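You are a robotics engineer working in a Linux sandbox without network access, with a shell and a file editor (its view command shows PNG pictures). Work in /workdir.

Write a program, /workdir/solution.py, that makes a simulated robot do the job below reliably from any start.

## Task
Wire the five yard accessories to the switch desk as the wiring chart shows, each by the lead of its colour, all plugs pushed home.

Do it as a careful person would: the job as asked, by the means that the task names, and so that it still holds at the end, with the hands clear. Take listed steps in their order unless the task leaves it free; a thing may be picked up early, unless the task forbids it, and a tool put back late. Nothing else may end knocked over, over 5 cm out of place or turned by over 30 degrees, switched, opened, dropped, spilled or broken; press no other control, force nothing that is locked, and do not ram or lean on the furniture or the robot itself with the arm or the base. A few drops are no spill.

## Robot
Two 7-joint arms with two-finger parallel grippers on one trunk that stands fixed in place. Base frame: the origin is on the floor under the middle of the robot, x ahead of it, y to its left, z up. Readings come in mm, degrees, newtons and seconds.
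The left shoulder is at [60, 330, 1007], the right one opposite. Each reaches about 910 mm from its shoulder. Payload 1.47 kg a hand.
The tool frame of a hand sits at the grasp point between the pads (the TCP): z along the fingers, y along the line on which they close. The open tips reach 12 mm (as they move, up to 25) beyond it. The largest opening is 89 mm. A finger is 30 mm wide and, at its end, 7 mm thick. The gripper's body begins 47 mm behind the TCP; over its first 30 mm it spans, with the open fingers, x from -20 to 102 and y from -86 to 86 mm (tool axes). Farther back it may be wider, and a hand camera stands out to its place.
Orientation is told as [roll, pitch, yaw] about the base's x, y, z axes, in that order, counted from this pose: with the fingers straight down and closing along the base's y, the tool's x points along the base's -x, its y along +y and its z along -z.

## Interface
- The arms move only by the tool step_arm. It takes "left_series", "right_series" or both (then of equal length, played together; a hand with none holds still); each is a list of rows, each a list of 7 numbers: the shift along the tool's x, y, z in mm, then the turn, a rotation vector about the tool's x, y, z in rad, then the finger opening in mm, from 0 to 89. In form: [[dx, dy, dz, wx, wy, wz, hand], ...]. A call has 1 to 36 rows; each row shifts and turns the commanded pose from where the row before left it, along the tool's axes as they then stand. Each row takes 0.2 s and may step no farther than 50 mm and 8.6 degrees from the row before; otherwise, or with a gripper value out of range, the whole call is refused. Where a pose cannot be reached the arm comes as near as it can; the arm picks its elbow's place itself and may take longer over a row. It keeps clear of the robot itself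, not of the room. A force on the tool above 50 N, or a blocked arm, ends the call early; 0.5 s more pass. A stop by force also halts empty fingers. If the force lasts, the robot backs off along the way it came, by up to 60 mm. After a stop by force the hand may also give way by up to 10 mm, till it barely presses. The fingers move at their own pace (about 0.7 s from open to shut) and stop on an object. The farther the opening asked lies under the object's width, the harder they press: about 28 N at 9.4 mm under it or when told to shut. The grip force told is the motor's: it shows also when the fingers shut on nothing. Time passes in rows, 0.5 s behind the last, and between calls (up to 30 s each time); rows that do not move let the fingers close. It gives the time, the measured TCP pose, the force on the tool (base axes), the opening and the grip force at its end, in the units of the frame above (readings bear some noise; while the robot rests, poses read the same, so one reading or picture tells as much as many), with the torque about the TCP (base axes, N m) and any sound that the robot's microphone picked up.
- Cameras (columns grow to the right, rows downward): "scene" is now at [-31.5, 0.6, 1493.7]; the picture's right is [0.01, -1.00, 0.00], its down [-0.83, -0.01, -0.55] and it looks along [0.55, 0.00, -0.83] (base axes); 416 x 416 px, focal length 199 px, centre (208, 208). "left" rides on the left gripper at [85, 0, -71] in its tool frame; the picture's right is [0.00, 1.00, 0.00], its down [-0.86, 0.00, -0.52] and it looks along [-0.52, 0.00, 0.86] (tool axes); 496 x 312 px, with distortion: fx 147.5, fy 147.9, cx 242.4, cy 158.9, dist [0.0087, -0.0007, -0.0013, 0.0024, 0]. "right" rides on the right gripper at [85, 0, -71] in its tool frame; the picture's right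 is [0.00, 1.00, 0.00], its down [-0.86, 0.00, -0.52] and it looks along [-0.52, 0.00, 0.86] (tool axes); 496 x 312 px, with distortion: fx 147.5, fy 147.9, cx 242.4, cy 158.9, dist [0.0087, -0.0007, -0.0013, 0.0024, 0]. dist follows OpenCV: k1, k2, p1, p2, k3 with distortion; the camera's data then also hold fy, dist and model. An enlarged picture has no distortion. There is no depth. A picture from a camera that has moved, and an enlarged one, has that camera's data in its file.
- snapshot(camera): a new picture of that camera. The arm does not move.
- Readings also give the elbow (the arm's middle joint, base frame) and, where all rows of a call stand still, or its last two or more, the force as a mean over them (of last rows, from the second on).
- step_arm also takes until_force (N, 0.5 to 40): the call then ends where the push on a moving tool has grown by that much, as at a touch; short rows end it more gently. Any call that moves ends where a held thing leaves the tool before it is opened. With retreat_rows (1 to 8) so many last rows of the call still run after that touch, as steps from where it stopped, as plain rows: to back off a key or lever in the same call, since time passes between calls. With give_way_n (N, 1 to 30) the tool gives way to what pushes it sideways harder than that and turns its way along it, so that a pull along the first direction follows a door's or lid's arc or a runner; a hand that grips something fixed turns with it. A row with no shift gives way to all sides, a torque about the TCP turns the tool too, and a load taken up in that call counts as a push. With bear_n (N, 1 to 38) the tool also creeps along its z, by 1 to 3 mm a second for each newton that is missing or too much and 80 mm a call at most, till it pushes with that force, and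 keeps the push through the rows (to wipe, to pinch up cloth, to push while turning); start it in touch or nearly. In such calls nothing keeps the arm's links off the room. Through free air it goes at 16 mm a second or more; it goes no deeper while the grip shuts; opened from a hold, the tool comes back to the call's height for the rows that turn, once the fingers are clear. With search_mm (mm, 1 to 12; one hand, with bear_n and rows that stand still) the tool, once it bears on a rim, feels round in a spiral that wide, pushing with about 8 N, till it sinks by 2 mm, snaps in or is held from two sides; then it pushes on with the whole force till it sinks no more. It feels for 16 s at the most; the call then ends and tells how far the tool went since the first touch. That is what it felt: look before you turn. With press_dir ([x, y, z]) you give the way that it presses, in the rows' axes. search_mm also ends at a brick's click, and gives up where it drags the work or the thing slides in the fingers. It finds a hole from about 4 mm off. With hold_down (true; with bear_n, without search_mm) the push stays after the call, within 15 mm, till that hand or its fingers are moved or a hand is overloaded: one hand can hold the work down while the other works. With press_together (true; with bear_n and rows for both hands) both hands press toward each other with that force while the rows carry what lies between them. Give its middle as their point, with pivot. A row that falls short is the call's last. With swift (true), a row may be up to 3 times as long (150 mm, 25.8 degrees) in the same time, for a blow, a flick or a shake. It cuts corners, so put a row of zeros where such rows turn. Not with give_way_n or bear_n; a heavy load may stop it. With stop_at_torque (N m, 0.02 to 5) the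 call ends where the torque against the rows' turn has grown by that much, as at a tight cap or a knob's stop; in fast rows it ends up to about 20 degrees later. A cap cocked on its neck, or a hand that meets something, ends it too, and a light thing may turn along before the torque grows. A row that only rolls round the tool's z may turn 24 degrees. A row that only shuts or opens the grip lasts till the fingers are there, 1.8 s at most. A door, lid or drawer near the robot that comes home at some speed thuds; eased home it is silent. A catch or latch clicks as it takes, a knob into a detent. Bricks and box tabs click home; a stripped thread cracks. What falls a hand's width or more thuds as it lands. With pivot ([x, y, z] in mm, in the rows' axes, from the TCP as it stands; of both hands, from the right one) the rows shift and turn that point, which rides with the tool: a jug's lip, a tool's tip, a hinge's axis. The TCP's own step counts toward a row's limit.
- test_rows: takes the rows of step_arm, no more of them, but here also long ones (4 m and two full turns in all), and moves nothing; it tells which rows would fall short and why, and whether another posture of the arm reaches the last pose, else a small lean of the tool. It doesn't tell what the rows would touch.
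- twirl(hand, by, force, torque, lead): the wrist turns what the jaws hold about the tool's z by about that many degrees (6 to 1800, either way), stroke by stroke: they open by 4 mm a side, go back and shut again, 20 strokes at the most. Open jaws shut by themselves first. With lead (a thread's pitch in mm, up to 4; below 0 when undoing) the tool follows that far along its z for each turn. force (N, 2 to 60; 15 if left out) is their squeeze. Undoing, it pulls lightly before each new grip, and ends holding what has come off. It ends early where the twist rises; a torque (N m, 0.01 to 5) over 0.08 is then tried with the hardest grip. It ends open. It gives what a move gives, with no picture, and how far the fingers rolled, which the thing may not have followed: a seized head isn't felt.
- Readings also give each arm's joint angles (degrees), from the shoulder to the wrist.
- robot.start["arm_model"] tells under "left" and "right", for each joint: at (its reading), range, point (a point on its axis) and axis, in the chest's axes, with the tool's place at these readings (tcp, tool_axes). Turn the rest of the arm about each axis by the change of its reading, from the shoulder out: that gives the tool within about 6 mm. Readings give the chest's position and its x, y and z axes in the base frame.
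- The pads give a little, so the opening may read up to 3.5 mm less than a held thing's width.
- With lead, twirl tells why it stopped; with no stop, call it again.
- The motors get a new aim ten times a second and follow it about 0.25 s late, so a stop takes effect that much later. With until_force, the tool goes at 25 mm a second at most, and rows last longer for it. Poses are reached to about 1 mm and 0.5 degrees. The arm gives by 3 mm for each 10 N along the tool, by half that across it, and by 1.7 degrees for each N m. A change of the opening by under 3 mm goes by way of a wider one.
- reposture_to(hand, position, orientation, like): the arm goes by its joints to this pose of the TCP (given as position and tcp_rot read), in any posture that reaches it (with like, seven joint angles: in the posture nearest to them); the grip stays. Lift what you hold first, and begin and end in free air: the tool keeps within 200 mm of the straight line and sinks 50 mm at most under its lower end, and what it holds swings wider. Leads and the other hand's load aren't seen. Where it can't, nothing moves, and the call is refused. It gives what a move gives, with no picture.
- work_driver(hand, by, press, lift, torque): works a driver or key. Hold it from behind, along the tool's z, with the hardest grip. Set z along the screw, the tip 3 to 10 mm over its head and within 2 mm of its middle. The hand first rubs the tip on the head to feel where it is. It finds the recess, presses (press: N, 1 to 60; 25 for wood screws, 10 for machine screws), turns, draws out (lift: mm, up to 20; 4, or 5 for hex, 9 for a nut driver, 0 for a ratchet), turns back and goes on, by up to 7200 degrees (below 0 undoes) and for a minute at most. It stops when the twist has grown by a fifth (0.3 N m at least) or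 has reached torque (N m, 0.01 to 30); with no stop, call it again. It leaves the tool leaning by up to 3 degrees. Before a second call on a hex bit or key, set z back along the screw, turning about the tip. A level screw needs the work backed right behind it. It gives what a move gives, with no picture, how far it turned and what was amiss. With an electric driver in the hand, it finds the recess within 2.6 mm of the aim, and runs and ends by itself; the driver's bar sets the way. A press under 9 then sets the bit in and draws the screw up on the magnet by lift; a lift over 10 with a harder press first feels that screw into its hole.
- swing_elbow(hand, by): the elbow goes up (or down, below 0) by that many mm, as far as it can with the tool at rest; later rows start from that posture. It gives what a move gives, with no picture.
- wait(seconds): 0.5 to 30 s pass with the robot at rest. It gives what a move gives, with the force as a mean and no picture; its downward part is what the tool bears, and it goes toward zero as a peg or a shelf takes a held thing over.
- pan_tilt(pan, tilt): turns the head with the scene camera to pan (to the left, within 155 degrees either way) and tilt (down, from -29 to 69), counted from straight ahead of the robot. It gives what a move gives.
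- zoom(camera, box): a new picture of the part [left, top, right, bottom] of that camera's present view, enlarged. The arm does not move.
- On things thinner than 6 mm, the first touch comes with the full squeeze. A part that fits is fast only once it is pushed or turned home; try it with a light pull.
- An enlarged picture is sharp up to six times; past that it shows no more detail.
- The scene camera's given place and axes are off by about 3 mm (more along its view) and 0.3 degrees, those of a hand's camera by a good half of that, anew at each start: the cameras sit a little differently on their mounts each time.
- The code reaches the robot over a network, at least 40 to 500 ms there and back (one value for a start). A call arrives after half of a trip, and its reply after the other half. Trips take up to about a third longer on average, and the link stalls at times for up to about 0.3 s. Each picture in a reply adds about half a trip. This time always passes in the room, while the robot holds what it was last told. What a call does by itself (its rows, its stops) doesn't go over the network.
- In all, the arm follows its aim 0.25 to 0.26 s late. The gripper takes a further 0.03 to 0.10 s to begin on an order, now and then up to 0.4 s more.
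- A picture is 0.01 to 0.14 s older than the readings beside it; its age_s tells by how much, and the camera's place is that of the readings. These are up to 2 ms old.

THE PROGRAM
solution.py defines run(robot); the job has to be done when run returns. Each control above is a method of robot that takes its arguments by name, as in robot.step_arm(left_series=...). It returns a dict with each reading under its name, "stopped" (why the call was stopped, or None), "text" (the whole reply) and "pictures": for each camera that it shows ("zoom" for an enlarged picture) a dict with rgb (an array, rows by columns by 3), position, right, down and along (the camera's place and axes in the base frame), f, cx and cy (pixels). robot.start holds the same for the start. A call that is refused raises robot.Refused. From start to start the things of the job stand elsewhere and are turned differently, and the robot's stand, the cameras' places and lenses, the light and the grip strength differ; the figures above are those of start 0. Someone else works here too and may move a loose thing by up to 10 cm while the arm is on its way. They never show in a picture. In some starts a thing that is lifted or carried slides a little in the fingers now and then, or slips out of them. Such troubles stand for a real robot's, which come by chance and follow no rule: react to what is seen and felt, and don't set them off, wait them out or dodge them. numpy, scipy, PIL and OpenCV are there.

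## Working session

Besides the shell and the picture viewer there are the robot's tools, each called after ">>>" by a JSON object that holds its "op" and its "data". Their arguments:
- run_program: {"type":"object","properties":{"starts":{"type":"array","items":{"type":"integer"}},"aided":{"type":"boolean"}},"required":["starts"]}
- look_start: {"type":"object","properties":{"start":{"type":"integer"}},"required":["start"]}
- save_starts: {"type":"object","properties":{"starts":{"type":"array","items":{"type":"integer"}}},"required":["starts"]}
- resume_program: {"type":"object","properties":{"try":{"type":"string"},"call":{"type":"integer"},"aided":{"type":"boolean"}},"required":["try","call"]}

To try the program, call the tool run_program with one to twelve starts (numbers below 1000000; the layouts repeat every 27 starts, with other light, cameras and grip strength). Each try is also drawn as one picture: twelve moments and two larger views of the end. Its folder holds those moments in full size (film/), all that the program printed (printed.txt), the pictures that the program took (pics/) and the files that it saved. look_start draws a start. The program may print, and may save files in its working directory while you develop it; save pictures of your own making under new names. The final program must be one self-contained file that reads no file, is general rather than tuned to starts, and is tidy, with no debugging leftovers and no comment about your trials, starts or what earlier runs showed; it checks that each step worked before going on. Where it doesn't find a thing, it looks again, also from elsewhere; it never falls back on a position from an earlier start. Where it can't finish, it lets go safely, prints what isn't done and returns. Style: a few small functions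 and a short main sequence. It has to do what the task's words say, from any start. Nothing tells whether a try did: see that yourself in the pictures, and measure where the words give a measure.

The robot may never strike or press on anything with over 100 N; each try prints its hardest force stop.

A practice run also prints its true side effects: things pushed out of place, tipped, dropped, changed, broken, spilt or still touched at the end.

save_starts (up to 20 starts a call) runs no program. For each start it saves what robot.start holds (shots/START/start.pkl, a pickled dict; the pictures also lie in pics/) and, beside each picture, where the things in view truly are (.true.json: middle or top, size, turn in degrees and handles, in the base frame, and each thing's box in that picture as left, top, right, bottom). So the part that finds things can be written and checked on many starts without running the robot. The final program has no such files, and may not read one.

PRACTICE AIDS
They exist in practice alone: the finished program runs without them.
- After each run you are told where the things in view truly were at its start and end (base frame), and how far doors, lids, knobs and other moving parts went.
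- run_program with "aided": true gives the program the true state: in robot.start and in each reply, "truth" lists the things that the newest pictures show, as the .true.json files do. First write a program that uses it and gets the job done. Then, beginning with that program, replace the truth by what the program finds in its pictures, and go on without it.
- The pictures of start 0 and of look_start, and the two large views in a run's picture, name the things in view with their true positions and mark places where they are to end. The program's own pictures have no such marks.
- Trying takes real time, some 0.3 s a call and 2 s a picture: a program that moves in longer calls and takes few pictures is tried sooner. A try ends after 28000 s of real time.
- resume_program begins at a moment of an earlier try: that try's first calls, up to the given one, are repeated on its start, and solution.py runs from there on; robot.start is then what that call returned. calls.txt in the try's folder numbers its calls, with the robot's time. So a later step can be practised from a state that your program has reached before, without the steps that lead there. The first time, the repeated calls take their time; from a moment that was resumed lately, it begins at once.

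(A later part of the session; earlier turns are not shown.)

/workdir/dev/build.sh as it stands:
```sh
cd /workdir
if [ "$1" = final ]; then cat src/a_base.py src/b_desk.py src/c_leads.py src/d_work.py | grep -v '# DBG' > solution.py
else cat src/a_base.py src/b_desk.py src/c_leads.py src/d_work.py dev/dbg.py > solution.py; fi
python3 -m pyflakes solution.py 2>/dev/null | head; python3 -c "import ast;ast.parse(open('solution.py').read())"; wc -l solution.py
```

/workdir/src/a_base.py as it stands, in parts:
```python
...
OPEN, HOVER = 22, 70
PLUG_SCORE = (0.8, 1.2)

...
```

```bash
cd /workdir && sed -i 's/^PLUG_SCORE = (0.8, 1.2)/PLUG_SCORE = (0.7, 0.92)/' src/a_base.py && bash dev/build.sh
```

```text
1010 solution.py
```

>>> {"op": "run_program", "data": {"starts": [30,32,33], "aided": true}}

```text
start 30: the program ran to its end; ended at 666 s after 366 calls; force stops 0; side effects: none; picture: runs/022_start30/film.png
truly, at the start (base frame, mm): red lead middle [520.0, 51.0, 743.0]; red plug middle [620.0, 105.0, 746.0], turned 105.0 degrees; red plug middle [634.0, 55.0, 746.0], turned 109.0 degrees; yellow lead middle [370.0, 134.0, 743.0]; yellow plug middle [406.0, 241.0, 746.0], turned 148.0 degrees; yellow plug middle [451.0, 214.0, 746.0], turned 148.0 degrees; green lead middle [620.0, -30.0, 743.0]; green plug middle [708.0, 43.0, 746.0], turned 116.0 degrees; green plug middle [731.0, -4.0, 746.0], turned 116.0 degrees; blue lead middle [508.0, 65.0, 744.0]; blue plug middle [547.0, 173.0, 746.0], turned 144.0 degrees; blue plug middle [589.0, 143.0, 747.0], turned 145.0 degrees; white lead middle [294.0, 248.0, 743.0]; white plug middle [368.0, 335.0, 746.0], turned 127.0 degrees; white plug middle [399.0, 294.0, 746.0], turned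 127.0 degrees; door lever middle [326.0, 625.0, 1021.0], turned to -0.0 degrees (shut 0.0, open 40.0)
truly, at the end (base frame, mm): red lead middle [513.0, 133.0, 754.0]; red plug middle [499.0, 274.0, 768.0], turned 135.0 degrees; red plug middle [660.0, 113.0, 768.0], turned 135.0 degrees; yellow lead middle [392.0, 237.0, 751.0]; yellow plug middle [403.0, 371.0, 768.0], turned 135.0 degrees; yellow plug middle [526.0, 248.0, 768.0], turned 135.0 degrees; green lead middle [558.0, 77.0, 753.0]; green plug middle [553.0, 221.0, 768.0], turned 135.0 degrees; green plug middle [703.0, 71.0, 768.0], turned 135.0 degrees; blue lead middle [446.0, 203.0, 754.0]; blue plug middle [446.0, 328.0, 768.0], turned 135.0 degrees; blue plug middle [580.0, 194.0, 768.0], turned 135.0 degrees; white lead middle [605.0, 27.0, 753.0]; white plug middle [607.0, 167.0, 768.0], turned 135.0 degrees; white plug middle [746.0, 28.0, 768.0], turned 136.0 degrees; door lever middle [326.0, 625.0, 1021.0], turned to -0.0 degrees (shut 0.0, open 40.0)
truly, parts that move: door lever turns from 0 (shut) to 40 (open) degrees: -0 at the start, -0 to -0 on the way, -0 at the end
All five leads are wired and pushed home.

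start 32: the program ran to its end; ended at 589 s after 370 calls; force stops 0; side effects: none; picture: runs/022_start32/film.png
truly, at the start (base frame, mm): red lead middle [467.0, -120.0, 742.0]; red plug middle [505.0, -13.0, 746.0], turned 147.0 degrees; red plug middle [549.0, -41.0, 746.0], turned 147.0 degrees; yellow lead middle [434.0, 74.0, 743.0]; yellow plug middle [497.0, 169.0, 746.0], turned 133.0 degrees; yellow plug middle [533.0, 131.0, 746.0], turned 133.0 degrees; green lead middle [633.0, -219.0, 743.0]; green plug middle [676.0, -113.0, 746.0], turned 144.0 degrees; green plug middle [719.0, -143.0, 746.0], turned 144.0 degrees; blue lead middle [566.0, -49.0, 743.0]; blue plug middle [628.0, 46.0, 746.0], turned 133.0 degrees; blue plug middle [664.0, 8.0, 746.0], turned 133.0 degrees; white lead middle [287.0, 104.0, 743.0]; white plug middle [355.0, 195.0, 746.0], turned 130.0 degrees; white plug middle [389.0, 155.0, 746.0], turned 130.0 degrees; door lever middle [361.0, 519.0, 1021.0], turned to -0.0 degrees (shut 0.0, open 40.0)
truly, at the end (base frame, mm): red lead middle [546.0, 23.0, 752.0]; red plug middle [534.0, 168.0, 767.0], turned 135.0 degrees; red plug middle [696.0, 7.0, 768.0], turned 135.0 degrees; yellow lead middle [428.0, 130.0, 752.0]; yellow plug middle [439.0, 265.0, 768.0], turned 135.0 degrees; yellow plug middle [562.0, 142.0, 768.0], turned 135.0 degrees; green lead middle [593.0, -28.0, 754.0]; green plug middle [588.0, 115.0, 768.0], turned 135.0 degrees; green plug middle [738.0, -35.0, 768.0], turned 135.0 degrees; blue lead middle [477.0, 82.0, 753.0]; blue plug middle [481.0, 222.0, 768.0], turned 135.0 degrees; blue plug middle [614.0, 88.0, 768.0], turned 132.0 degrees; white lead middle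 [641.0, -80.0, 753.0]; white plug middle [642.0, 61.0, 768.0], turned 135.0 degrees; white plug middle [781.0, -78.0, 769.0], turned 136.0 degrees; door lever middle [361.0, 519.0, 1021.0], turned to -0.0 degrees (shut 0.0, open 40.0)
truly, parts that move: door lever turns from 0 (shut) to 40 (open) degrees: -0 at the start, -0 to -0 on the way, -0 at the end
All five leads are wired and pushed home.

start 33: the program ran to its end; ended at 533 s after 363 calls; force stops 1, the hardest at 50 N; side effects: none; picture: runs/022_start33/film.png
truly, at the start (base frame, mm): red lead middle [519.0, -98.0, 743.0]; red plug middle [594.0, -13.0, 746.0], turned 126.0 degrees; red plug middle [625.0, -55.0, 746.0], turned 126.0 degrees; yellow lead middle [415.0, 94.0, 743.0]; yellow plug middle [490.0, 180.0, 746.0], turned 126.0 degrees; yellow plug middle [520.0, 138.0, 746.0], turned 126.0 degrees; green lead middle [616.0, -120.0, 743.0]; green plug middle [709.0, -54.0, 746.0], turned 112.0 degrees; green plug middle [729.0, -102.0, 746.0], turned 112.0 degrees; blue lead middle [430.0, -7.0, 743.0]; blue plug middle [511.0, 72.0, 746.0], turned 121.0 degrees; blue plug middle [538.0, 28.0, 746.0], turned 121.0 degrees; white lead middle [270.0, 88.0, 742.0]; white plug middle [355.0, 164.0, 746.0], turned 118.0 degrees; white plug middle [380.0, 118.0, 746.0], turned 118.0 degrees; door lever middle [361.0, 519.0, 1021.0], turned to -0.0 degrees (shut 0.0, open 40.0)
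truly, at the end (base frame, mm): red lead middle [549.0, 20.0, 754.0]; red plug middle [535.0, 168.0, 768.0], turned 135.0 degrees; red plug middle [696.0, 7.0, 768.0], turned 135.0 degrees; yellow lead middle [426.0, 131.0, 752.0]; yellow plug middle [439.0, 265.0, 768.0], turned 135.0 degrees; yellow plug middle [562.0, 142.0, 768.0], turned 135.0 degrees; green lead middle [594.0, -29.0, 753.0]; green plug middle [589.0, 115.0, 768.0], turned 135.0 degrees; green plug middle [738.0, -35.0, 768.0], turned 135.0 degrees; blue lead middle [476.0, 84.0, 753.0]; blue plug middle [481.0, 222.0, 768.0], turned 135.0 degrees; blue plug middle [615.0, 88.0, 768.0], turned 135.0 degrees; white lead middle [645.0, -83.0, 756.0]; white plug middle [642.0, 61.0, 768.0], turned 135.0 degrees; white plug middle [781.0, -78.0, 768.0], turned 136.0 degrees; door lever middle [361.0, 519.0, 1021.0], turned to -0.0 degrees (shut 0.0, open 40.0)
truly, parts that move: door lever turns from 0 (shut) to 40 (open) degrees: -0 at the start, -0 to -0 on the way, -0 at the end
Trying again: the white cable is no longer where it was seen.
Stopped: reposture_to was refused: it found no way there; nothing moved.
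All five leads are wired and pushed home.
```

```bash
cd /workdir && bash dev/brief.sh 022
```

```text
== runs/022_start30
survey 21 n=10 fit 0.5 [560.6 228.3 741.5]
aside 0 [-254.   216.9    0. ] [-83.2  -0.    0. ] to -125 -331.6 45 15 |bend 0.63 [ 0. -9.  0.] |pinch [-252.6  207.8   23.6] 2.8
scan02 c7.0 yellow(-87,76,10)->37 L t8
scan04 c6.6 yellow(-100,126,10)->211 L t8
scan06 c6.7 blue(-49,-20,10)->152 L t8
scan08 c4.8 blue(-33,-71,-20)->-37 L t8
scan10 c4.8 red(-71,-165,-50)->-152 L t8
scan12 c4.6 red(-41,-120,-60)->74 L t8
scan14 c4.6 green(-28,-227,-20)->0 L t8
scan16 c2.4 green(-44,-271,-50)->-212 L t8 |sight19 0.75
scan18 c2.4 white(-145,-309,30)->-74 R+ t8
scan20 c0.0 white(-101,-339,-60)->-273 R t20
inspect 3. |sight26 0.76 4. 3. 3. 3. 4. 4. 4. 2. 2.
RESULT t 665 seated 10 bad [('yellow', 211, ('yellow', array([-10.4, 212.4,  26.5]), np.float64(-0.054347507957061225), 91)), ('yellow', 37, ('yellow', array([-10.6,  38.4,  26.5]), np.float64(-0.054347507957061225), 90)), ('blue', 152, ('blue', array([-10.4, 
== runs/022_start32
survey 22 n=10 fit 0.39 [596.2 123.3 740.1]
aside 0 [-309.6  214.9    0. ] [-82.  -0.   0.] to -125 -339.9 45 15 |bend 0.3 [-3. -5.  0.] |pinch [-310.6  210.2   24.8] 2.8
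scan02 c7.8 yellow(-36,57,0)->38 L t8
scan04 c7.6 yellow(-34,109,0)->212 L t8
scan06 c7.6 blue(-30,-70,0)->152 L t8
scan08 c31.2 blue(-35,-119,-40)->-38 L t8
scan10 c28.3 red(-143,38,10)->76 L t8 |push -30.1 False |push -30.1 False |search [-20.1  75.6  48.2] stopped in row 3 (left hand): it sank and bears again, or is held from two sides; the commanded pose is now the measured on |push -19.9 False
scan12 c7.9 red(-102,14,0)->-152 L t8
scan14 c4.5 green(-111,-213,10)->0 R+ t8
scan16 c2.4 green(-98,-257,-60)->-212 R t20
scan18 c2.4 white(-149,-312,30)->-76 R+ t8
scan20 c0.0 white(-99,-336,-60)->-273 R t20 r-15
inspect 2. 1. 2. 1. 3. 3. 2. 2. 1. 2.
RESULT t 589 seated 10 bad []
== runs/022_start33
survey 23 n=10 fit 0.31 [597.6 122.9 739.8]
aside 0 [-334.2  232.9    0. ] [-108.2   -0.     0. ] to -125 -330.0 45 15 |bend 0.24 [2. 3. 0.] |TROUBLE the white cable is no longer where it was seen
aside 6 [-310.8  200.     0. ] [-34.  -0.   0.] to -125 -330.0 45 15 |bend 0.34 [-1. -3.  0.] |pinch [-310.8  198.2   25.3] 2.4
scan04 c7.7 yellow(-34,120,-10)->212 L t8
scan06 c6.8 blue(-95,30,-10)->152 L t8
scan08 c5.1 yellow(-42,71,-10)->38 L t8
scan10 c4.6 blue(-105,-19,-40)->-38 L t8
scan12 c4.6 red(-106,-139,-10)->-152 L t8
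scan14 c4.4 red(-97,-88,-10)->76 L t8
scan16 c4.4 green(-48,-200,-30)->0 R t8
scan18 c2.4 green(-67,-243,-50)->-212 R t20
scan20 c2.4 white(-133,-319,50)->-76 R+ t8
scan22 c0.0 white(-133,-365,-80)->-271 R t20 r-15
inspect 2. 1. 2. 2. 2. 3. 2. 2. 2.
STOPPED reposture_to was refused: it found no way there; nothing moved
RESULT t 533 seated 10 bad []
```

View /workdir/runs/022_start33/film.png

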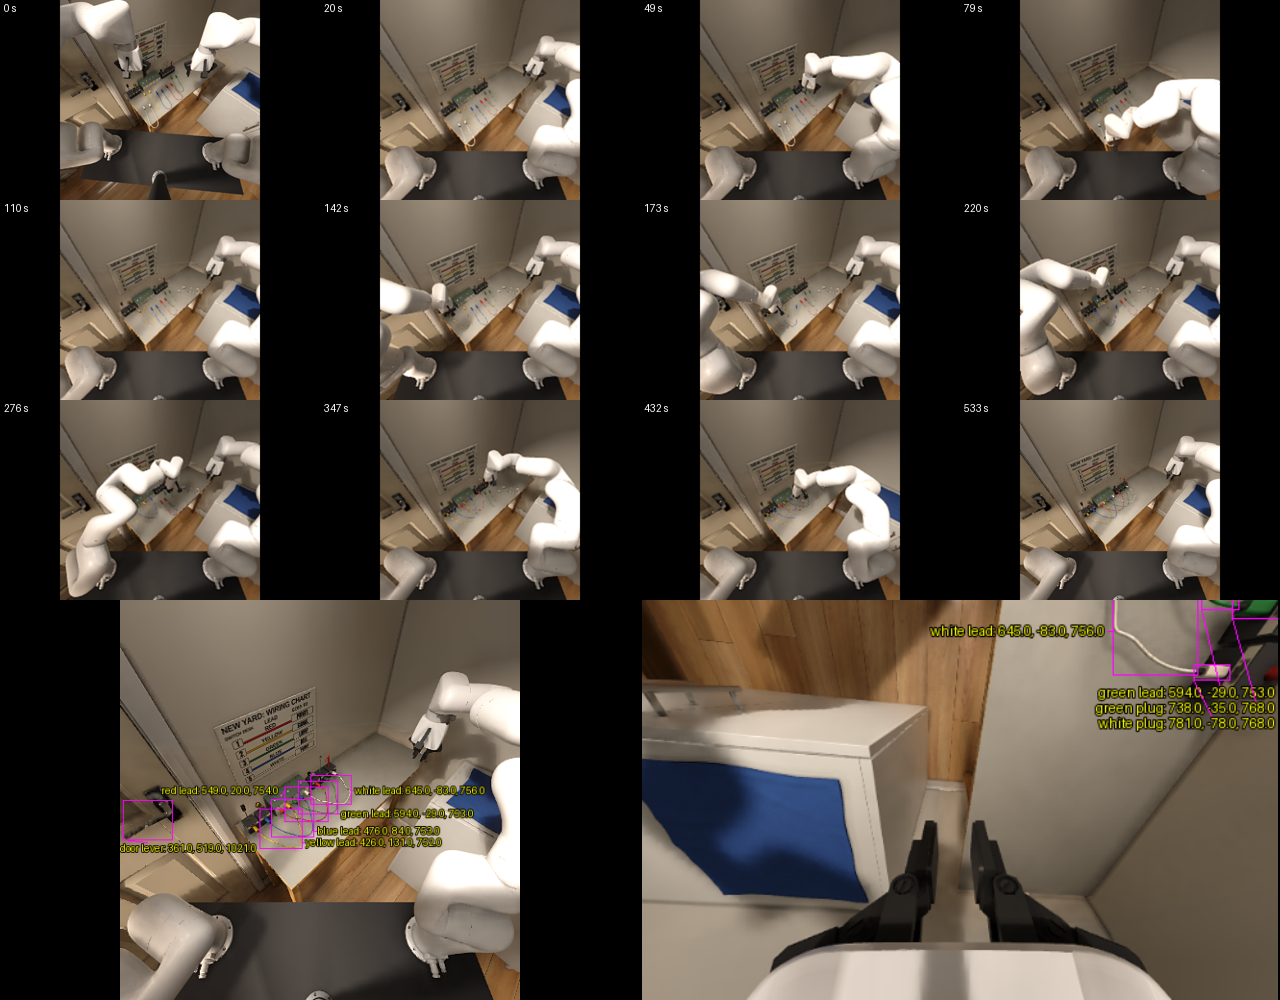

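```bash
cd /workdir && grep -n -v "None \[\]" runs/022_start33/moves.txt | grep -v "snap\|until\|touch" | cut -c1-420 | tail -20; tail -12 runs/022_start33/moves.txt | cut -c1-330; tail -8 runs/022_start33/calls.txt | cut -c1-200
```

```text
207:329 493.6 step_arm right [ -28.9 -265.4  119.9] [ -0.1  20.1 -15. ] F [-0.  -0.4 -0.6] gap 22.0 J [ -15.   62.   59.   73.  -70.   53. -175.] el [-524. -151.  380.] None ['stops so far: 1, the hardest at 50 N']
208:331 495.1 step_arm right [ -68.6 -266.   199.3] [ -0.2  20.2 -15. ] F [0.  0.  0.3] gap 22.0 J [ -26.   57.   72.   81.  -71.   61. -176.] el [-573. -161.  410.] None ['stops so far: 1, the hardest at 50 N']
209:333 498.2 step_arm right [-340.4 -396.5  259.2] [-85.2  -0.3   0.3] F [-0.2  0.9  0. ] gap 22.0 J [ -55.   42.   72.   81.  -39.   85. -124.] el [-688. -150.  475.] None ['stops so far: 1, the hardest at 50 N']
210:334 500.1 reposture_to right [-341.7 -398.2  259.8] [-85.4  -0.1   0.1] F [ 0.9  0.6 -0.1] gap 22.0 J [ -16.   22.   11.   83.   -4.   75. -144.] el [-613.  -72.  518.] None ['stops so far: 1, the hardest at 50 N']
211:335 505.2 step_arm left [ -62.5 -151.3  201.8] [0.2 7.9 0.3] F [0.4 0.1 0. ] gap 22.1 J [  40.   56.  -18.   39.    7.   85. -105.] el [-197.  259.  391.] None ['stops so far: 1, the hardest at 50 N']
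212:336 506.5 step_arm left [ -23.4 -151.7  120.5] [0.2 8.2 0. ] F [0.6 0.3 1. ] gap 22.1 J [  39.   58.  -20.   49.   10.   72. -109.] el [-188.  253.  380.] None ['stops so far: 1, the hardest at 50 N']
213:338 508.7 step_arm left [-24.  -36.5 119.8] [-0.3  7.8 -0.1] F [ 0.4 -0.   0.2] gap 22.1 J [  46.   31.  -23.   96.    5.   52. -112.] el [-214.  333.  492.] None ['stops so far: 1, the hardest at 50 N']
214:340 510.0 step_arm left [-23.7  37.8 121.7] [-0.   8.1 -0.2] F [ 0.3  1.  -0.4] gap 22.1 J [  48.   18.  -25.  115.    0.   45. -111.] el [-216.  388.  530.] None ['stops so far: 1, the hardest at 50 N']
215:342 511.2 step_arm left [-24.5  75.6 121.3] [0.1 8.  0. ] F [-0.4  0.2  0.6] gap 22.1 J [  48.   12.  -26.  123.   -3.   43. -110.] el [-214.  419.  543.] None ['stops so far: 1, the hardest at 50 N']
216:344 512.4 step_arm left [-23.5 150.9 121.1] [0. 8. 0.] F [-0.4  0.5  0. ] gap 22.1 J [  47.   -1.  -29.  138.  -12.   40. -108.] el [-209.  484.  560.] None ['stops so far: 1, the hardest at 50 N']
217:346 513.6 step_arm left [-24.6 211.2 121.6] [0. 8. 0.] F [-0.8  0.1  0.5] gap 22.1 J [  48.  -12.  -34.  148.  -22.   40. -104.] el [-201.  544.  563.] None ['stops so far: 1, the hardest at 50 N']
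218:348 515.0 step_arm left [-64.6 211.3 199.1] [0.  8.1 0. ] F [-0.4 -0.1 -0.5] gap 22.1 J [ 48. -25. -25. 144. -21.  58. -99.] el [-204.  604.  553.] None ['stops so far: 1, the hardest at 50 N']
219:350 517.6 step_arm left [-83.2 576.4 350.6] [-0.4  0.1 -0.1] F [-0.7  0.1  1.3] gap 22.1 J [  27.  -85.  -22.  136.  -28.  125. -128.] el [-303.  807.  342.] None ['stops so far: 1, the hardest at 50 N']
220:351 521.3 step_arm right [ -68.9 -264.8  201.7] [  0.1  20.  -14.9] F [-0.8  0.1 -0.7] gap 22.0 J [ -26.   58.   73.   81.  -72.   62. -176.] el [-570. -160.  411.] None ['stops so far: 1, the hardest at 50 N']
221:352 522.5 step_arm right [ -27.7 -267.2  121. ] [ -0.   20.1 -15.1] F [ 0.4 -0.6 -0.1] gap 22.0 J [ -17.   67.   67.   72.  -78.   58. -174.] el [-528. -160.  362.] None ['stops so far: 1, the hardest at 50 N']
222:354 523.6 step_arm right [ -28.4 -210.7  121.1] [ 0.1 19.9 -0.4] F [-0.4  0.9 -0.2] gap 22.0 J [ -19.   72.   75.   72.  -70.   62. -175.] el [-529. -171.  349.] None ['stops so far: 1, the hardest at 50 N']
223:356 525.7 step_arm right [-23.3   0.7 120.3] [-0.1  7.8  0.1] F [-0.2  0.9  0.7] gap 22.0 J [   0.   67.   73.   73.  -65.   74. -157.] el [-474. -100.  369.] None ['stops so far: 1, the hardest at 50 N']
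224:358 527.1 step_arm right [-64.    1.  201.4] [-0.1  8.   0.2] F [ 0.3 -0.4  0.3] gap 22.0 J [  -8.   58.   81.   81.  -61.   80. -156.] el [-508. -111.  413.] None ['stops so far: 1, the hardest at 50 N']
225:360 531.2 step_arm right [-339.3 -399.2  259.1] [-85.2  -0.1  -0.1] F [-0.2  0.4  0.6] gap 22.0 J [ -56.   47.   79.   80.  -46.   89. -121.] el [-691. -164.  459.] None ['stops so far: 1, the hardest at 50 N']
226:361 533.4 reposture_to right [-340.3 -398.8  261.2] [-85.3  -0.    0.1] F [ 0.2 -0.4 -0.4] gap 22.0 J [ -15.   22.   10.   83.   -4.   75. -144.] el [-612.  -70.  520.] None ['stops so far: 1, the hardest at 50 N']
342 511.2 step_arm left [-24.5  75.6 121.3] [0.1 8.  0. ] F [-0.4  0.2  0.6] gap 22.1 J [  48.   12.  -26.  123.   -3.   43. -110.] el [-214.  419.  543.] None ['stops so far: 1, the hardest at 50 N']
344 512.4 step_arm left [-23.5 150.9 121.1] [0. 8. 0.] F [-0.4  0.5  0. ] gap 22.1 J [  47.   -1.  -29.  138.  -12.   40. -108.] el [-209.  484.  560.] None ['stops so far: 1, the hardest at 50 N']
346 513.6 step_arm left [-24.6 211.2 121.6] [0. 8. 0.] F [-0.8  0.1  0.5] gap 22.1 J [  48.  -12.  -34.  148.  -22.   40. -104.] el [-201.  544.  563.] None ['stops so far: 1, the hardest at 50 N']
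348 515.0 step_arm left [-64.6 211.3 199.1] [0.  8.1 0. ] F [-0.4 -0.1 -0.5] gap 22.1 J [ 48. -25. -25. 144. -21.  58. -99.] el [-204.  604.  553.] None ['stops so far: 1, the hardest at 50 N']
350 517.6 step_arm left [-83.2 576.4 350.6] [-0.4  0.1 -0.1] F [-0.7  0.1  1.3] gap 22.1 J [  27.  -85.  -22.  136.  -28.  125. -128.] el [-303.  807.  342.] None ['stops so far: 1, the hardest at 50 N']
351 521.3 step_arm right [ -68.9 -264.8  201.7] [  0.1  20.  -14.9] F [-0.8  0.1 -0.7] gap 22.0 J [ -26.   58.   73.   81.  -72.   62. -176.] el [-570. -160.  411.] None ['stops so far: 1, the hardest at 50 N']
352 522.5 step_arm right [ -27.7 -267.2  121. ] [ -0.   20.1 -15.1] F [ 0.4 -0.6 -0.1] gap 22.0 J [ -17.   67.   67.   72.  -78.   58. -174.] el [-528. -160.  362.] None ['stops so far: 1, the hardest at 50 N']
354 523.6 step_arm right [ -28.4 -210.7  121.1] [ 0.1 19.9 -0.4] F [-0.4  0.9 -0.2] gap 22.0 J [ -19.   72.   75.   72.  -70.   62. -175.] el [-529. -171.  349.] None ['stops so far: 1, the hardest at 50 N']
356 525.7 step_arm right [-23.3   0.7 120.3] [-0.1  7.8  0.1] F [-0.2  0.9  0.7] gap 22.0 J [   0.   67.   73.   73.  -65.   74. -157.] el [-474. -100.  369.] None ['stops so far: 1, the hardest at 50 N']
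358 527.1 step_arm right [-64.    1.  201.4] [-0.1  8.   0.2] F [ 0.3 -0.4  0.3] gap 22.0 J [  -8.   58.   81.   81.  -61.   80. -156.] el [-508. -111.  413.] None ['stops so far: 1, the hardest at 50 N']
360 531.2 step_arm right [-339.3 -399.2  259.1] [-85.2  -0.1  -0.1] F [-0.2  0.4  0.6] gap 22.0 J [ -56.   47.   79.   80.  -46.   89. -121.] el [-691. -164.  459.] None ['stops so far: 1, the hardest at 50 N']
361 533.4 reposture_to right [-340.3 -398.8  261.2] [-85.3  -0.    0.1] F [ 0.2 -0.4 -0.4] gap 22.0 J [ -15.   22.   10.   83.   -4.   75. -144.] el [-612.  -70.  520.] None ['stops so far: 1, the hardest at 50 N']
355 523.7 s zoom
356 525.7 s step_arm
357 525.8 s zoom
358 527.1 s step_arm
359 527.2 s test_rows
360 531.2 s step_arm
361 533.4 s reposture_to
362 533.4 s zoom
```

```bash
cd /workdir && n=$(grep -n "stops so far" runs/022_start33/moves.txt | head -1 | cut -d: -f1); sed -n "$((n-6)),$((n+2))p" runs/022_start33/moves.txt | cut -c1-520; grep reposture runs/022_start3[023]/moves.txt | cut -c1-230
```

```text
79 138.0 step_arm left [-20.7 212.7  51.2] [-0.4  7.9  0.3] F [-0.9  0.5  0.4] gap 12.9 J [  96.    8.  -80.  151.    3.   24. -122.] el [-238.  456.  557.] stopped in row 13 (left hand): the force on the tool changed by as much as was asked; the commanded pose now lies on the row's line, as far along as the tool got ['heard: snap', "stopped in row 13 (left hand): the force on the tool changed by as much as was asked; the commanded pose now lies on the row's line, as far along as the tool got"]
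80 139.4 step_arm left [-20.7 212.7  51.2] [-0.5  7.9  0.5] F [-1.3  1.4  0.9] gap 12.9 J [  95.    8.  -80.  151.    2.   24. -122.] el [-238.  456.  557.] stopped in row 4 (left hand): the force on the tool changed by as much as was asked; the commanded pose now lies on the row's line, as far along as the tool got ["stopped in row 4 (left hand): the force on the tool changed by as much as was asked; the commanded pose now lies on the row's line, as far along as the tool got"]
81 140.5 step_arm left [-20.1 212.1  51.2] [-0.4  7.9 -0.2] F [0.6 0.4 0.4] gap 21.9 J [  95.    8.  -80.  151.    2.   23. -122.] el [-235.  456.  554.] None []
82 141.9 step_arm left [-26.5 212.7  95.4] [-0.4  7.9 -0.3] F [-0.7 -0.1 -0.8] gap 21.9 J [ 132.   16. -115.  150.   14.   33. -130.] el [-286.  476.  557.] None []
83 142.6 step_arm left [-24.4 211.6 121.4] [0.1 8.2 0.3] F [-0.1 -0.1  0.1] gap 21.9 J [ 135.   20. -119.  148.   17.   39. -133.] el [-309.  482.  554.] None []
85 144.1 step_arm left [-64.3 212.3 200.3] [0.  8.1 0.2] F [ 0.6  0.6 -0.5] gap 21.9 J [ 147.   35. -131.  144.   22.   58. -135.] el [-376.  519.  526.] None []
87 146.5 reposture_to left [-159.9  404.4  194.6] [-28.  -61.7  20.6] F [ 0.1  1.1 -0.4] gap 21.9 J [  79.  -20.  -76.  140.    0.  106. -135.] el [-143.  573.  547.] stopped (left hand): the force on the tool passed its limit at 50 N (the readings are from after the stop); the commanded pose is now the measured one ['the left forearm leant on something, up to 15 N', 'stops so far: 1, the hardest at 50 N', 'stopped (left hand): the force on the tool passed its limit at 50 N (the readings are from after the stop); t
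91 158.1 step_arm left [-83.6 576.2 351.1] [-0.2 -0.1 -0.1] F [-0.1  0.3  0.4] gap 21.9 J [  31.  -86.  -22.  135.  -28.  128. -123.] el [-281.  813.  333.] None ['stops so far: 1, the hardest at 50 N']
93 161.7 step_arm left [-144.9   30.1  177.4] [-10.1   8.    0.2] F [ 1.1 -0.4  0.3] gap 21.9 J [  56.    8.  -19.  116.   -6.   53. -104.] el [-229.  435.  550.] None ['stops so far: 1, the hardest at 50 N']
runs/022_start30/moves.txt:270 507.4 reposture_to right [-388.4 -500.1  258.3] [30.1  0.2  0.1] F [-0.1  0.4  1.1] gap 21.2 J [-30.  24.  29.  83. -12.  76. 105.] el [-681. -187.  512.] None []
runs/022_start30/moves.txt:297 551.6 reposture_to right [-388.8 -499.8  258.5] [29.8  0.1  0. ] F [ 0.1 -1.3 -0.8] gap 21.9 J [-29.  24.  29.  83. -12.  76. 106.] el [-683. -188.  515.] None []
runs/022_start30/moves.txt:303 562.8 reposture_to right [-388.6 -500.5  258.1] [-85.4   0.1   0. ] F [ 0.1  0.3 -0.2] gap 21.9 J [ -16.   22.   12.   83.   -5.   75. -144.] el [-660. -173.  519.] None []
runs/022_start30/moves.txt:331 606.4 reposture_to right [-388.9 -500.   258.3] [-85.3  -0.2   0. ] F [ 0.5 -0.1  1. ] gap 22.3 J [ -16.   22.   11.   83.   -4.   76. -144.] el [-664. -173.  517.] None []
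runs/022_start30/moves.txt:358 647.0 reposture_to right [-388.7 -499.7  258.6] [-85.3  -0.3  -0.1] F [-0.1  0.4  0.4] gap 22.3 J [ -15.   22.   11.   83.   -4.   76. -144.] el [-663. -173.  519.] None []
runs/022_start30/moves.txt:359 652.9 reposture_to right [-388.1 -499.6  258.2] [29.9 -0.   0. ] F [ 0.2 -0.1  1. ] gap 22.3 J [-29.  24.  29.  83. -12.  76. 105.] el [-681. -188.  515.] None []
runs/022_start32/moves.txt:5 7.6 reposture_to right [ 640.4 -400.  1000.3] [-40.2   0.1  -0.1] F [-0.1 -0.3  0. ] gap 88.8 J [ -15.   22.   11.   83.   -4.   75. -144.] el [ 217. -361. 1258.] None []
runs/022_start32/moves.txt:203 355.4 reposture_to right [-340.2 -400.   260.1] [29.7  0.1  0. ] F [ 0.1 -0.7  0.1] gap 21.6 J [-29.  24.  28.  83. -12.  76. 105.] el [-630.  -86.  514.] None []
runs/022_start32/moves.txt:229 391.3 reposture_to right [-340.3 -399.6  259.5] [29.8  0.   0.1] F [-0.4 -0.1  0.2] gap 22.0 J [-29.  24.  29.  83. -12.  76. 105.] el [-633.  -91.  516.] None []
runs/022_start32/moves.txt:235 401.5 reposture_to right [-340.2 -399.6  258.8] [-85.   -0.1   0. ] F [-0.8  0.5  0. ] gap 22.0 J [ -16.   22.   12.   83.   -4.   75. -144.] el [-613.  -73.  519.] None []
runs/022_start32/moves.txt:262 438.7 reposture_to right [-340.5 -399.8  260.2] [-85.2  -0.1   0. ] F [-0.1 -0.5 -0.4] gap 21.9 J [ -15.   22.   10.   83.   -4.   76. -144.] el [-614.  -70.  519.] None []
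runs/022_start32/moves.txt:268 448.6 reposture_to right [-339.8 -399.4  259.7] [29.6  0.1  0.1] F [ 0.2 -0.1 -1.4] gap 21.9 J [-29.  24.  28.  83. -11.  76. 105.] el [-633.  -87.  517.] None []
runs/022_start32/moves.txt:296 489.9 reposture_to right [-340.  -399.1  259.9] [-85.4   0.2  -0. ] F [-0.2  0.1  0.3] gap 21.9 J [ -17.   22.   13.   83.   -5.   75. -143.] el [-614.  -72.  518.] None []
runs/022_start32/moves.txt:303 497.6 reposture_to right [-340.8 -399.9  260.2] [30.  -0.1  0.2] F [-0.2  0.4 -0.3] gap 21.9 J [-28.  24.  28.  82. -11.  76. 105.] el [-628.  -85.  515.] None []
runs/022_start32/moves.txt:307 503.8 reposture_to right [-340.7 -399.9  260. ] [-85.3   0.1  -0.1] F [0.5 0.1 0.1] gap 21.9 J [ -16.   22.   12.   83.   -5.   75. -144.] el [-613.  -72.  516.] None []
runs/022_start32/moves.txt:335 539.5 reposture_to right [-340.5 -399.9  260.3] [-85.4   0.2   0.2] F [ 0.7  1.1 -0.1] gap 21.8 J [ -16.   22.   11.   83.   -4.   75. -144.] el [-615.  -70.  520.] None []
runs/022_start32/moves.txt:360 570.4 reposture_to right [-340.2 -399.4  260.6] [-85.2  -0.2  -0.1] F [-0.2  0.1 -0.5] gap 21.8 J [ -16.   22.   11.   83.   -4.   76. -144.] el [-613.  -74.  518.] None []
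runs/022_start32/moves.txt:361 576.2 reposture_to right [-340.6 -399.9  260. ] [29.9  0.2  0. ] F [-0.  -0.1  1.1] gap 21.8 J [-29.  24.  29.  83. -12.  76. 105.] el [-633.  -86.  516.] None []
runs/022_start33/moves.txt:5 6.8 reposture_to right [ 640.1 -399.8 1000.7] [-39.8  -0.1  -0.1] F [ 0.1  0.1 -0.4] gap 88.9 J [ -15.   22.   10.   83.   -4.   76. -144.] el [ 214. -362. 1261.] None []
runs/022_start33/moves.txt:87 146.5 reposture_to left [-159.9  404.4  194.6] [-28.  -61.7  20.6] F [ 0.1  1.1 -0.4] gap 21.9 J [  79.  -20.  -76.  140.    0.  106. -135.] el [-143.  573.  547.] stopped (left hand): the force on th
runs/022_start33/moves.txt:263 409.2 reposture_to right [-340.6 -399.1  260.2] [-85.3  -0.   -0.1] F [-0.1  0.9  0.4] gap 21.6 J [ -16.   22.   11.   83.   -4.   75. -144.] el [-616.  -70.  515.] None ['stops so far: 1, the hardes
runs/022_start33/moves.txt:269 417.6 reposture_to right [-341.4 -399.   260.5] [30.   0.   0.1] F [-0.6 -0.1  0.2] gap 21.6 J [-29.  24.  28.  83. -11.  76. 105.] el [-631.  -85.  515.] None ['stops so far: 1, the hardest at 50 N'
runs/022_start33/moves.txt:298 457.0 reposture_to right [-341.4 -399.3  260.1] [-85.3  -0.1   0.1] F [-0.1 -0.6 -0.4] gap 21.9 J [ -16.   22.   11.   83.   -4.   75. -144.] el [-614.  -73.  519.] None ['stops so far: 1, the hardes
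runs/022_start33/moves.txt:305 463.0 reposture_to right [-341.4 -398.6  259.8] [29.8 -0.   0.2] F [1.2 0.1 0.2] gap 21.9 J [-29.  24.  28.  83. -11.  76. 105.] el [-633.  -88.  517.] None ['stops so far: 1, the hardest at 50 N']
runs/022_start33/moves.txt:309 468.8 reposture_to right [-341.3 -399.2  260.3] [-85.2  -0.    0. ] F [-0.1 -0.2  0.2] gap 21.9 J [ -17.   22.   12.   83.   -5.   75. -144.] el [-614.  -71.  521.] None ['stops so far: 1, the hardes
runs/022_start33/moves.txt:334 500.1 reposture_to right [-341.7 -398.2  259.8] [-85.4  -0.1   0.1] F [ 0.9  0.6 -0.1] gap 22.0 J [ -16.   22.   11.   83.   -4.   75. -144.] el [-613.  -72.  518.] None ['stops so far: 1, the hardes
runs/022_start33/moves.txt:361 533.4 reposture_to right [-340.3 -398.8  261.2] [-85.3  -0.    0.1] F [ 0.2 -0.4 -0.4] gap 22.0 J [ -15.   22.   10.   83.   -4.   75. -144.] el [-612.  -70.  520.] None ['stops so far: 1, the hardes
```

```bash
cd /workdir && awk '$1>=55 && $1<=92' runs/022_start33/moves.txt | sed -e 's/stopped in row.*//' -e 's/F \[[^]]*\]//' | cut -c1-190; grep "^87 " runs/022_start33/moves.txt | cut -c150-900; awk '$1>=84 && $1<=92' runs/022_start33/calls.txt; python3 - <<'P'
import pickle
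s=pickle.load(open('/workdir/shots/0/start.pkl','rb'))
for h in ('left','right'):
    print(h,s['arm_model'][h])
P
```

```text
56 103.5 step_arm right [-265.4 -467.2   46.8] [-44.7   8.1   0. ]  gap 2.4 J [ -19.   50.   19.   78.  -18.   47. -176.] el [-574. -164.  419.] None []
57 104.5 step_arm right [-265.8 -467.8   37.4] [-44.7   7.8  -0.2]  gap 2.4 J [ -19.   51.   19.   77.  -19.   47. -176.] el [-574. -162.  411.] None []
58 105.8 step_arm right [-265.9 -467.8   37.3] [-44.7   7.8  -0.2]  gap 22.2 J [ -19.   51.   19.   77.  -19.   47. -176.] el [-574. -162.  411.] None []
59 107.1 step_arm right [-270.6 -464.3   81.3] [-44.7   7.8  -0.3]  gap 22.2 J [ -22.   47.   22.   79.  -20.   51. -176.] el [-585. -158.  437.] None []
60 108.6 step_arm right [-309.9 -464.6  200.2] [-44.7   7.8  -0.3]  gap 22.2 J [ -36.   38.   39.   79.  -25.   64. -175.] el [-635. -145.  476.] None []
62 110.4 step_arm right [-340.6 -399.3  260.4] [-85.3  -0.1  -0.2]  gap 22.2 J [ -34.   26.   35.   82.  -15.   77. -138.] el [-640.  -94.  512.] None []
66 122.2 step_arm left [-86.9 123.1 179.7] [-10.    7.7   0.2]  gap 22.3 J [  92.  -14.  -61.  133.  -24.   54. -100.] el [-169.  525.  560.] None []
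67 123.3 step_arm left [-43.  121.8  99.9] [-10.   8.   0.]  gap 22.3 J [  88.   11.  -66.  136.    6.   35. -127.] el [-249.  436.  551.] None []
69 124.7 step_arm left [-45.2 116.4  65.2] [-9.9  8.1  0. ]  gap 22.3 J [  80.   18.  -56.  136.   16.   30. -132.] el [-263.  404.  536.] None []
70 126.6 step_arm left [-44.3 117.7  41.7] [-10.    8.1  -0.1]  gap 22.3 J [  76.   22.  -52.  136.   22.   27. -137.] el [-271.  386.  528.] None []
71 127.4 step_arm left [-45.5 118.5  40.7] [-10.    8.1  -0.1]  gap 22.3 J [  76.   22.  -51.  136.   22.   27. -137.] el [-271.  386.  528.] None []
72 128.5 step_arm left [-45.1 117.2  29.7] [-10.5   8.1   0. ]  gap 22.3 J [  73.   24.  -48.  136.   24.   26. -139.] el [-271.  380.  522.] None []
73 129.7 step_arm left [-44.9 117.3  29.8] [-10.4   8.1  -0. ]  gap 13.3 J [  74.   24.  -48.  136.   24.   26. -139.] el [-271.  380.  522.] None []
74 131.8 step_arm left [-68.8 212.5  76.2] [0.1 7.9 0.1]  gap 13.3 J [ 135.   18. -111.  154.   18.   31. -126.] el [-301.  479.  552.] None []
75 133.2 step_arm left [-40.8 211.   51.3] [ 0.1  8.3 -0.2]  gap 13.3 J [ 109.    9.  -91.  153.    3.   23. -119.] el [-247.  463.  559.] None []
76 134.0 step_arm left [-38.4 212.2  50.9] [0.1 7.8 0.1]  gap 13.3 J [ 107.    8.  -89.  153.    3.   24. -119.] el [-244.  460.  557.] None []
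77 134.7 step_arm left [-38.1 212.4  51.1] [-0.4  7.9  0.1]  gap 13.3 J [ 108.    8.  -90.  153.    3.   24. -120.] el [-244.  460.  557.] None []
79 138.0 step_arm left [-20.7 212.7  51.2] [-0.4  7.9  0.3]  gap 12.9 J [  96.    8.  -80.  151.    3.   24. -122.] el [-238.  456.  557.] 
80 139.4 step_arm left [-20.7 212.7  51.2] [-0.5  7.9  0.5]  gap 12.9 J [  95.    8.  -80.  151.    2.   24. -122.] el [-238.  456.  557.] 
81 140.5 step_arm left [-20.1 212.1  51.2] [-0.4  7.9 -0.2]  gap 21.9 J [  95.    8.  -80.  151.    2.   23. -122.] el [-235.  456.  554.] None []
82 141.9 step_arm left [-26.5 212.7  95.4] [-0.4  7.9 -0.3]  gap 21.9 J [ 132.   16. -115.  150.   14.   33. -130.] el [-286.  476.  557.] None []
83 142.6 step_arm left [-24.4 211.6 121.4] [0.1 8.2 0.3]  gap 21.9 J [ 135.   20. -119.  148.   17.   39. -133.] el [-309.  482.  554.] None []
85 144.1 step_arm left [-64.3 212.3 200.3] [0.  8.1 0.2]  gap 21.9 J [ 147.   35. -131.  144.   22.   58. -135.] el [-376.  519.  526.] None []
87 146.5 reposture_to left [-159.9  404.4  194.6] [-28.  -61.7  20.6]  gap 21.9 J [  79.  -20.  -76.  140.    0.  106. -135.] el [-143.  573.  547.] stopped (left hand): the force on the too
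91 158.1 step_arm left [-83.6 576.2 351.1] [-0.2 -0.1 -0.1]  gap 21.9 J [  31.  -86.  -22.  135.  -28.  128. -123.] el [-281.  813.  333.] None ['stops so far: 1, the hardest at 50 N']
143.  573.  547.] stopped (left hand): the force on the tool passed its limit at 50 N (the readings are from after the stop); the commanded pose is now the measured one ['the left forearm leant on something, up to 15 N', 'stops so far: 1, the hardest at 50 N', 'stopped (left hand): the force on the tool passed its limit at 50 N (the readings are from after the stop); the commanded pose is now the measured one']
84 142.7 s zoom
85 144.1 s step_arm
86 144.1 s test_rows
87 146.5 s reposture_to
88 146.6 s zoom
89 146.6 s zoom
90 155.8 s test_rows
91 158.1 s step_arm
92 158.2 s test_rows
left {'at': [63.53, -27.64, -24.63, 119.21, -11.17, 86.31, -137.84], 'range': [[-175.0, 175.0], [-116.0, 118.0], [-175.0, 175.0], [-3.0, 181.0], [-175.0, 175.0], [-95.0, 178.0], [-175.0, 175.0]], 'point': [[60.0, 330.0, 0.0], [60.0, 330.0, 0.0], [-0.6, 451.7, 259.6], [37.9, 423.6, 281.7], [304.9, 202.1, 335.5], [304.9, 202.1, 335.5], [361.3, 151.1, 238.5]], 'axis': [[0.0, 0.0, -1.0], [0.8952, 0.4457, 0.0], [0.2068, -0.4153, -0.8859], [0.6492, 0.7357, -0.1934], [-0.7398, 0.6697, 0.0643], [0.6711, 0.7413, 0.0], [-0.0001, 0.0, 1.0]], 'slides': [False, False, False, False, False, False, False], 'tcp': [361.3, 151.1, 88.7], 'tool_axes': [[-1.0, -0.0001, -0.0001], [-0.0001, 1.0, 0.0], [0.0001, 0.0, -1.0]]}
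right {'at': [58.46, -25.14, -20.91, 120.82, -8.79, 82.93, -139.53], 'range': [[-175.0, 175.0], [-116.0, 118.0], [-175.0, 175.0], [-3.0, 181.0], [-175.0, 175.0], [-95.0, 178.0], [-175.0, 175.0]], 'point': [[60.0, -330.0, 0.0], [60.0, -330.0, 0.0], [-5.1, -436.1, 265.2], [34.1, -408.1, 286.1], [307.5, -190.3, 319.9], [307.5, -190.3, 319.9], [365.3, -141.0, 222.9]], 'axis': [[0.0, 0.0, 1.0], [-0.8523, 0.5231, 0.0], [-0.2223, -0.3621, 0.9053], [-0.6271, 0.764, 0.1516], [0.755, 0.6441, -0.1231], [-0.649, 0.7608, -0.0001], [0.0001, 0.0, -1.0]], 'slides': [False, False, False, False, False, False, False], 'tcp': [365.3, -141.0, 73.1], 'tool_axes': [[-1.0, 0.0, -0.0001], [0.0, 1.0, 0.0], [0.0001, 0.0, -1.0]]}
```

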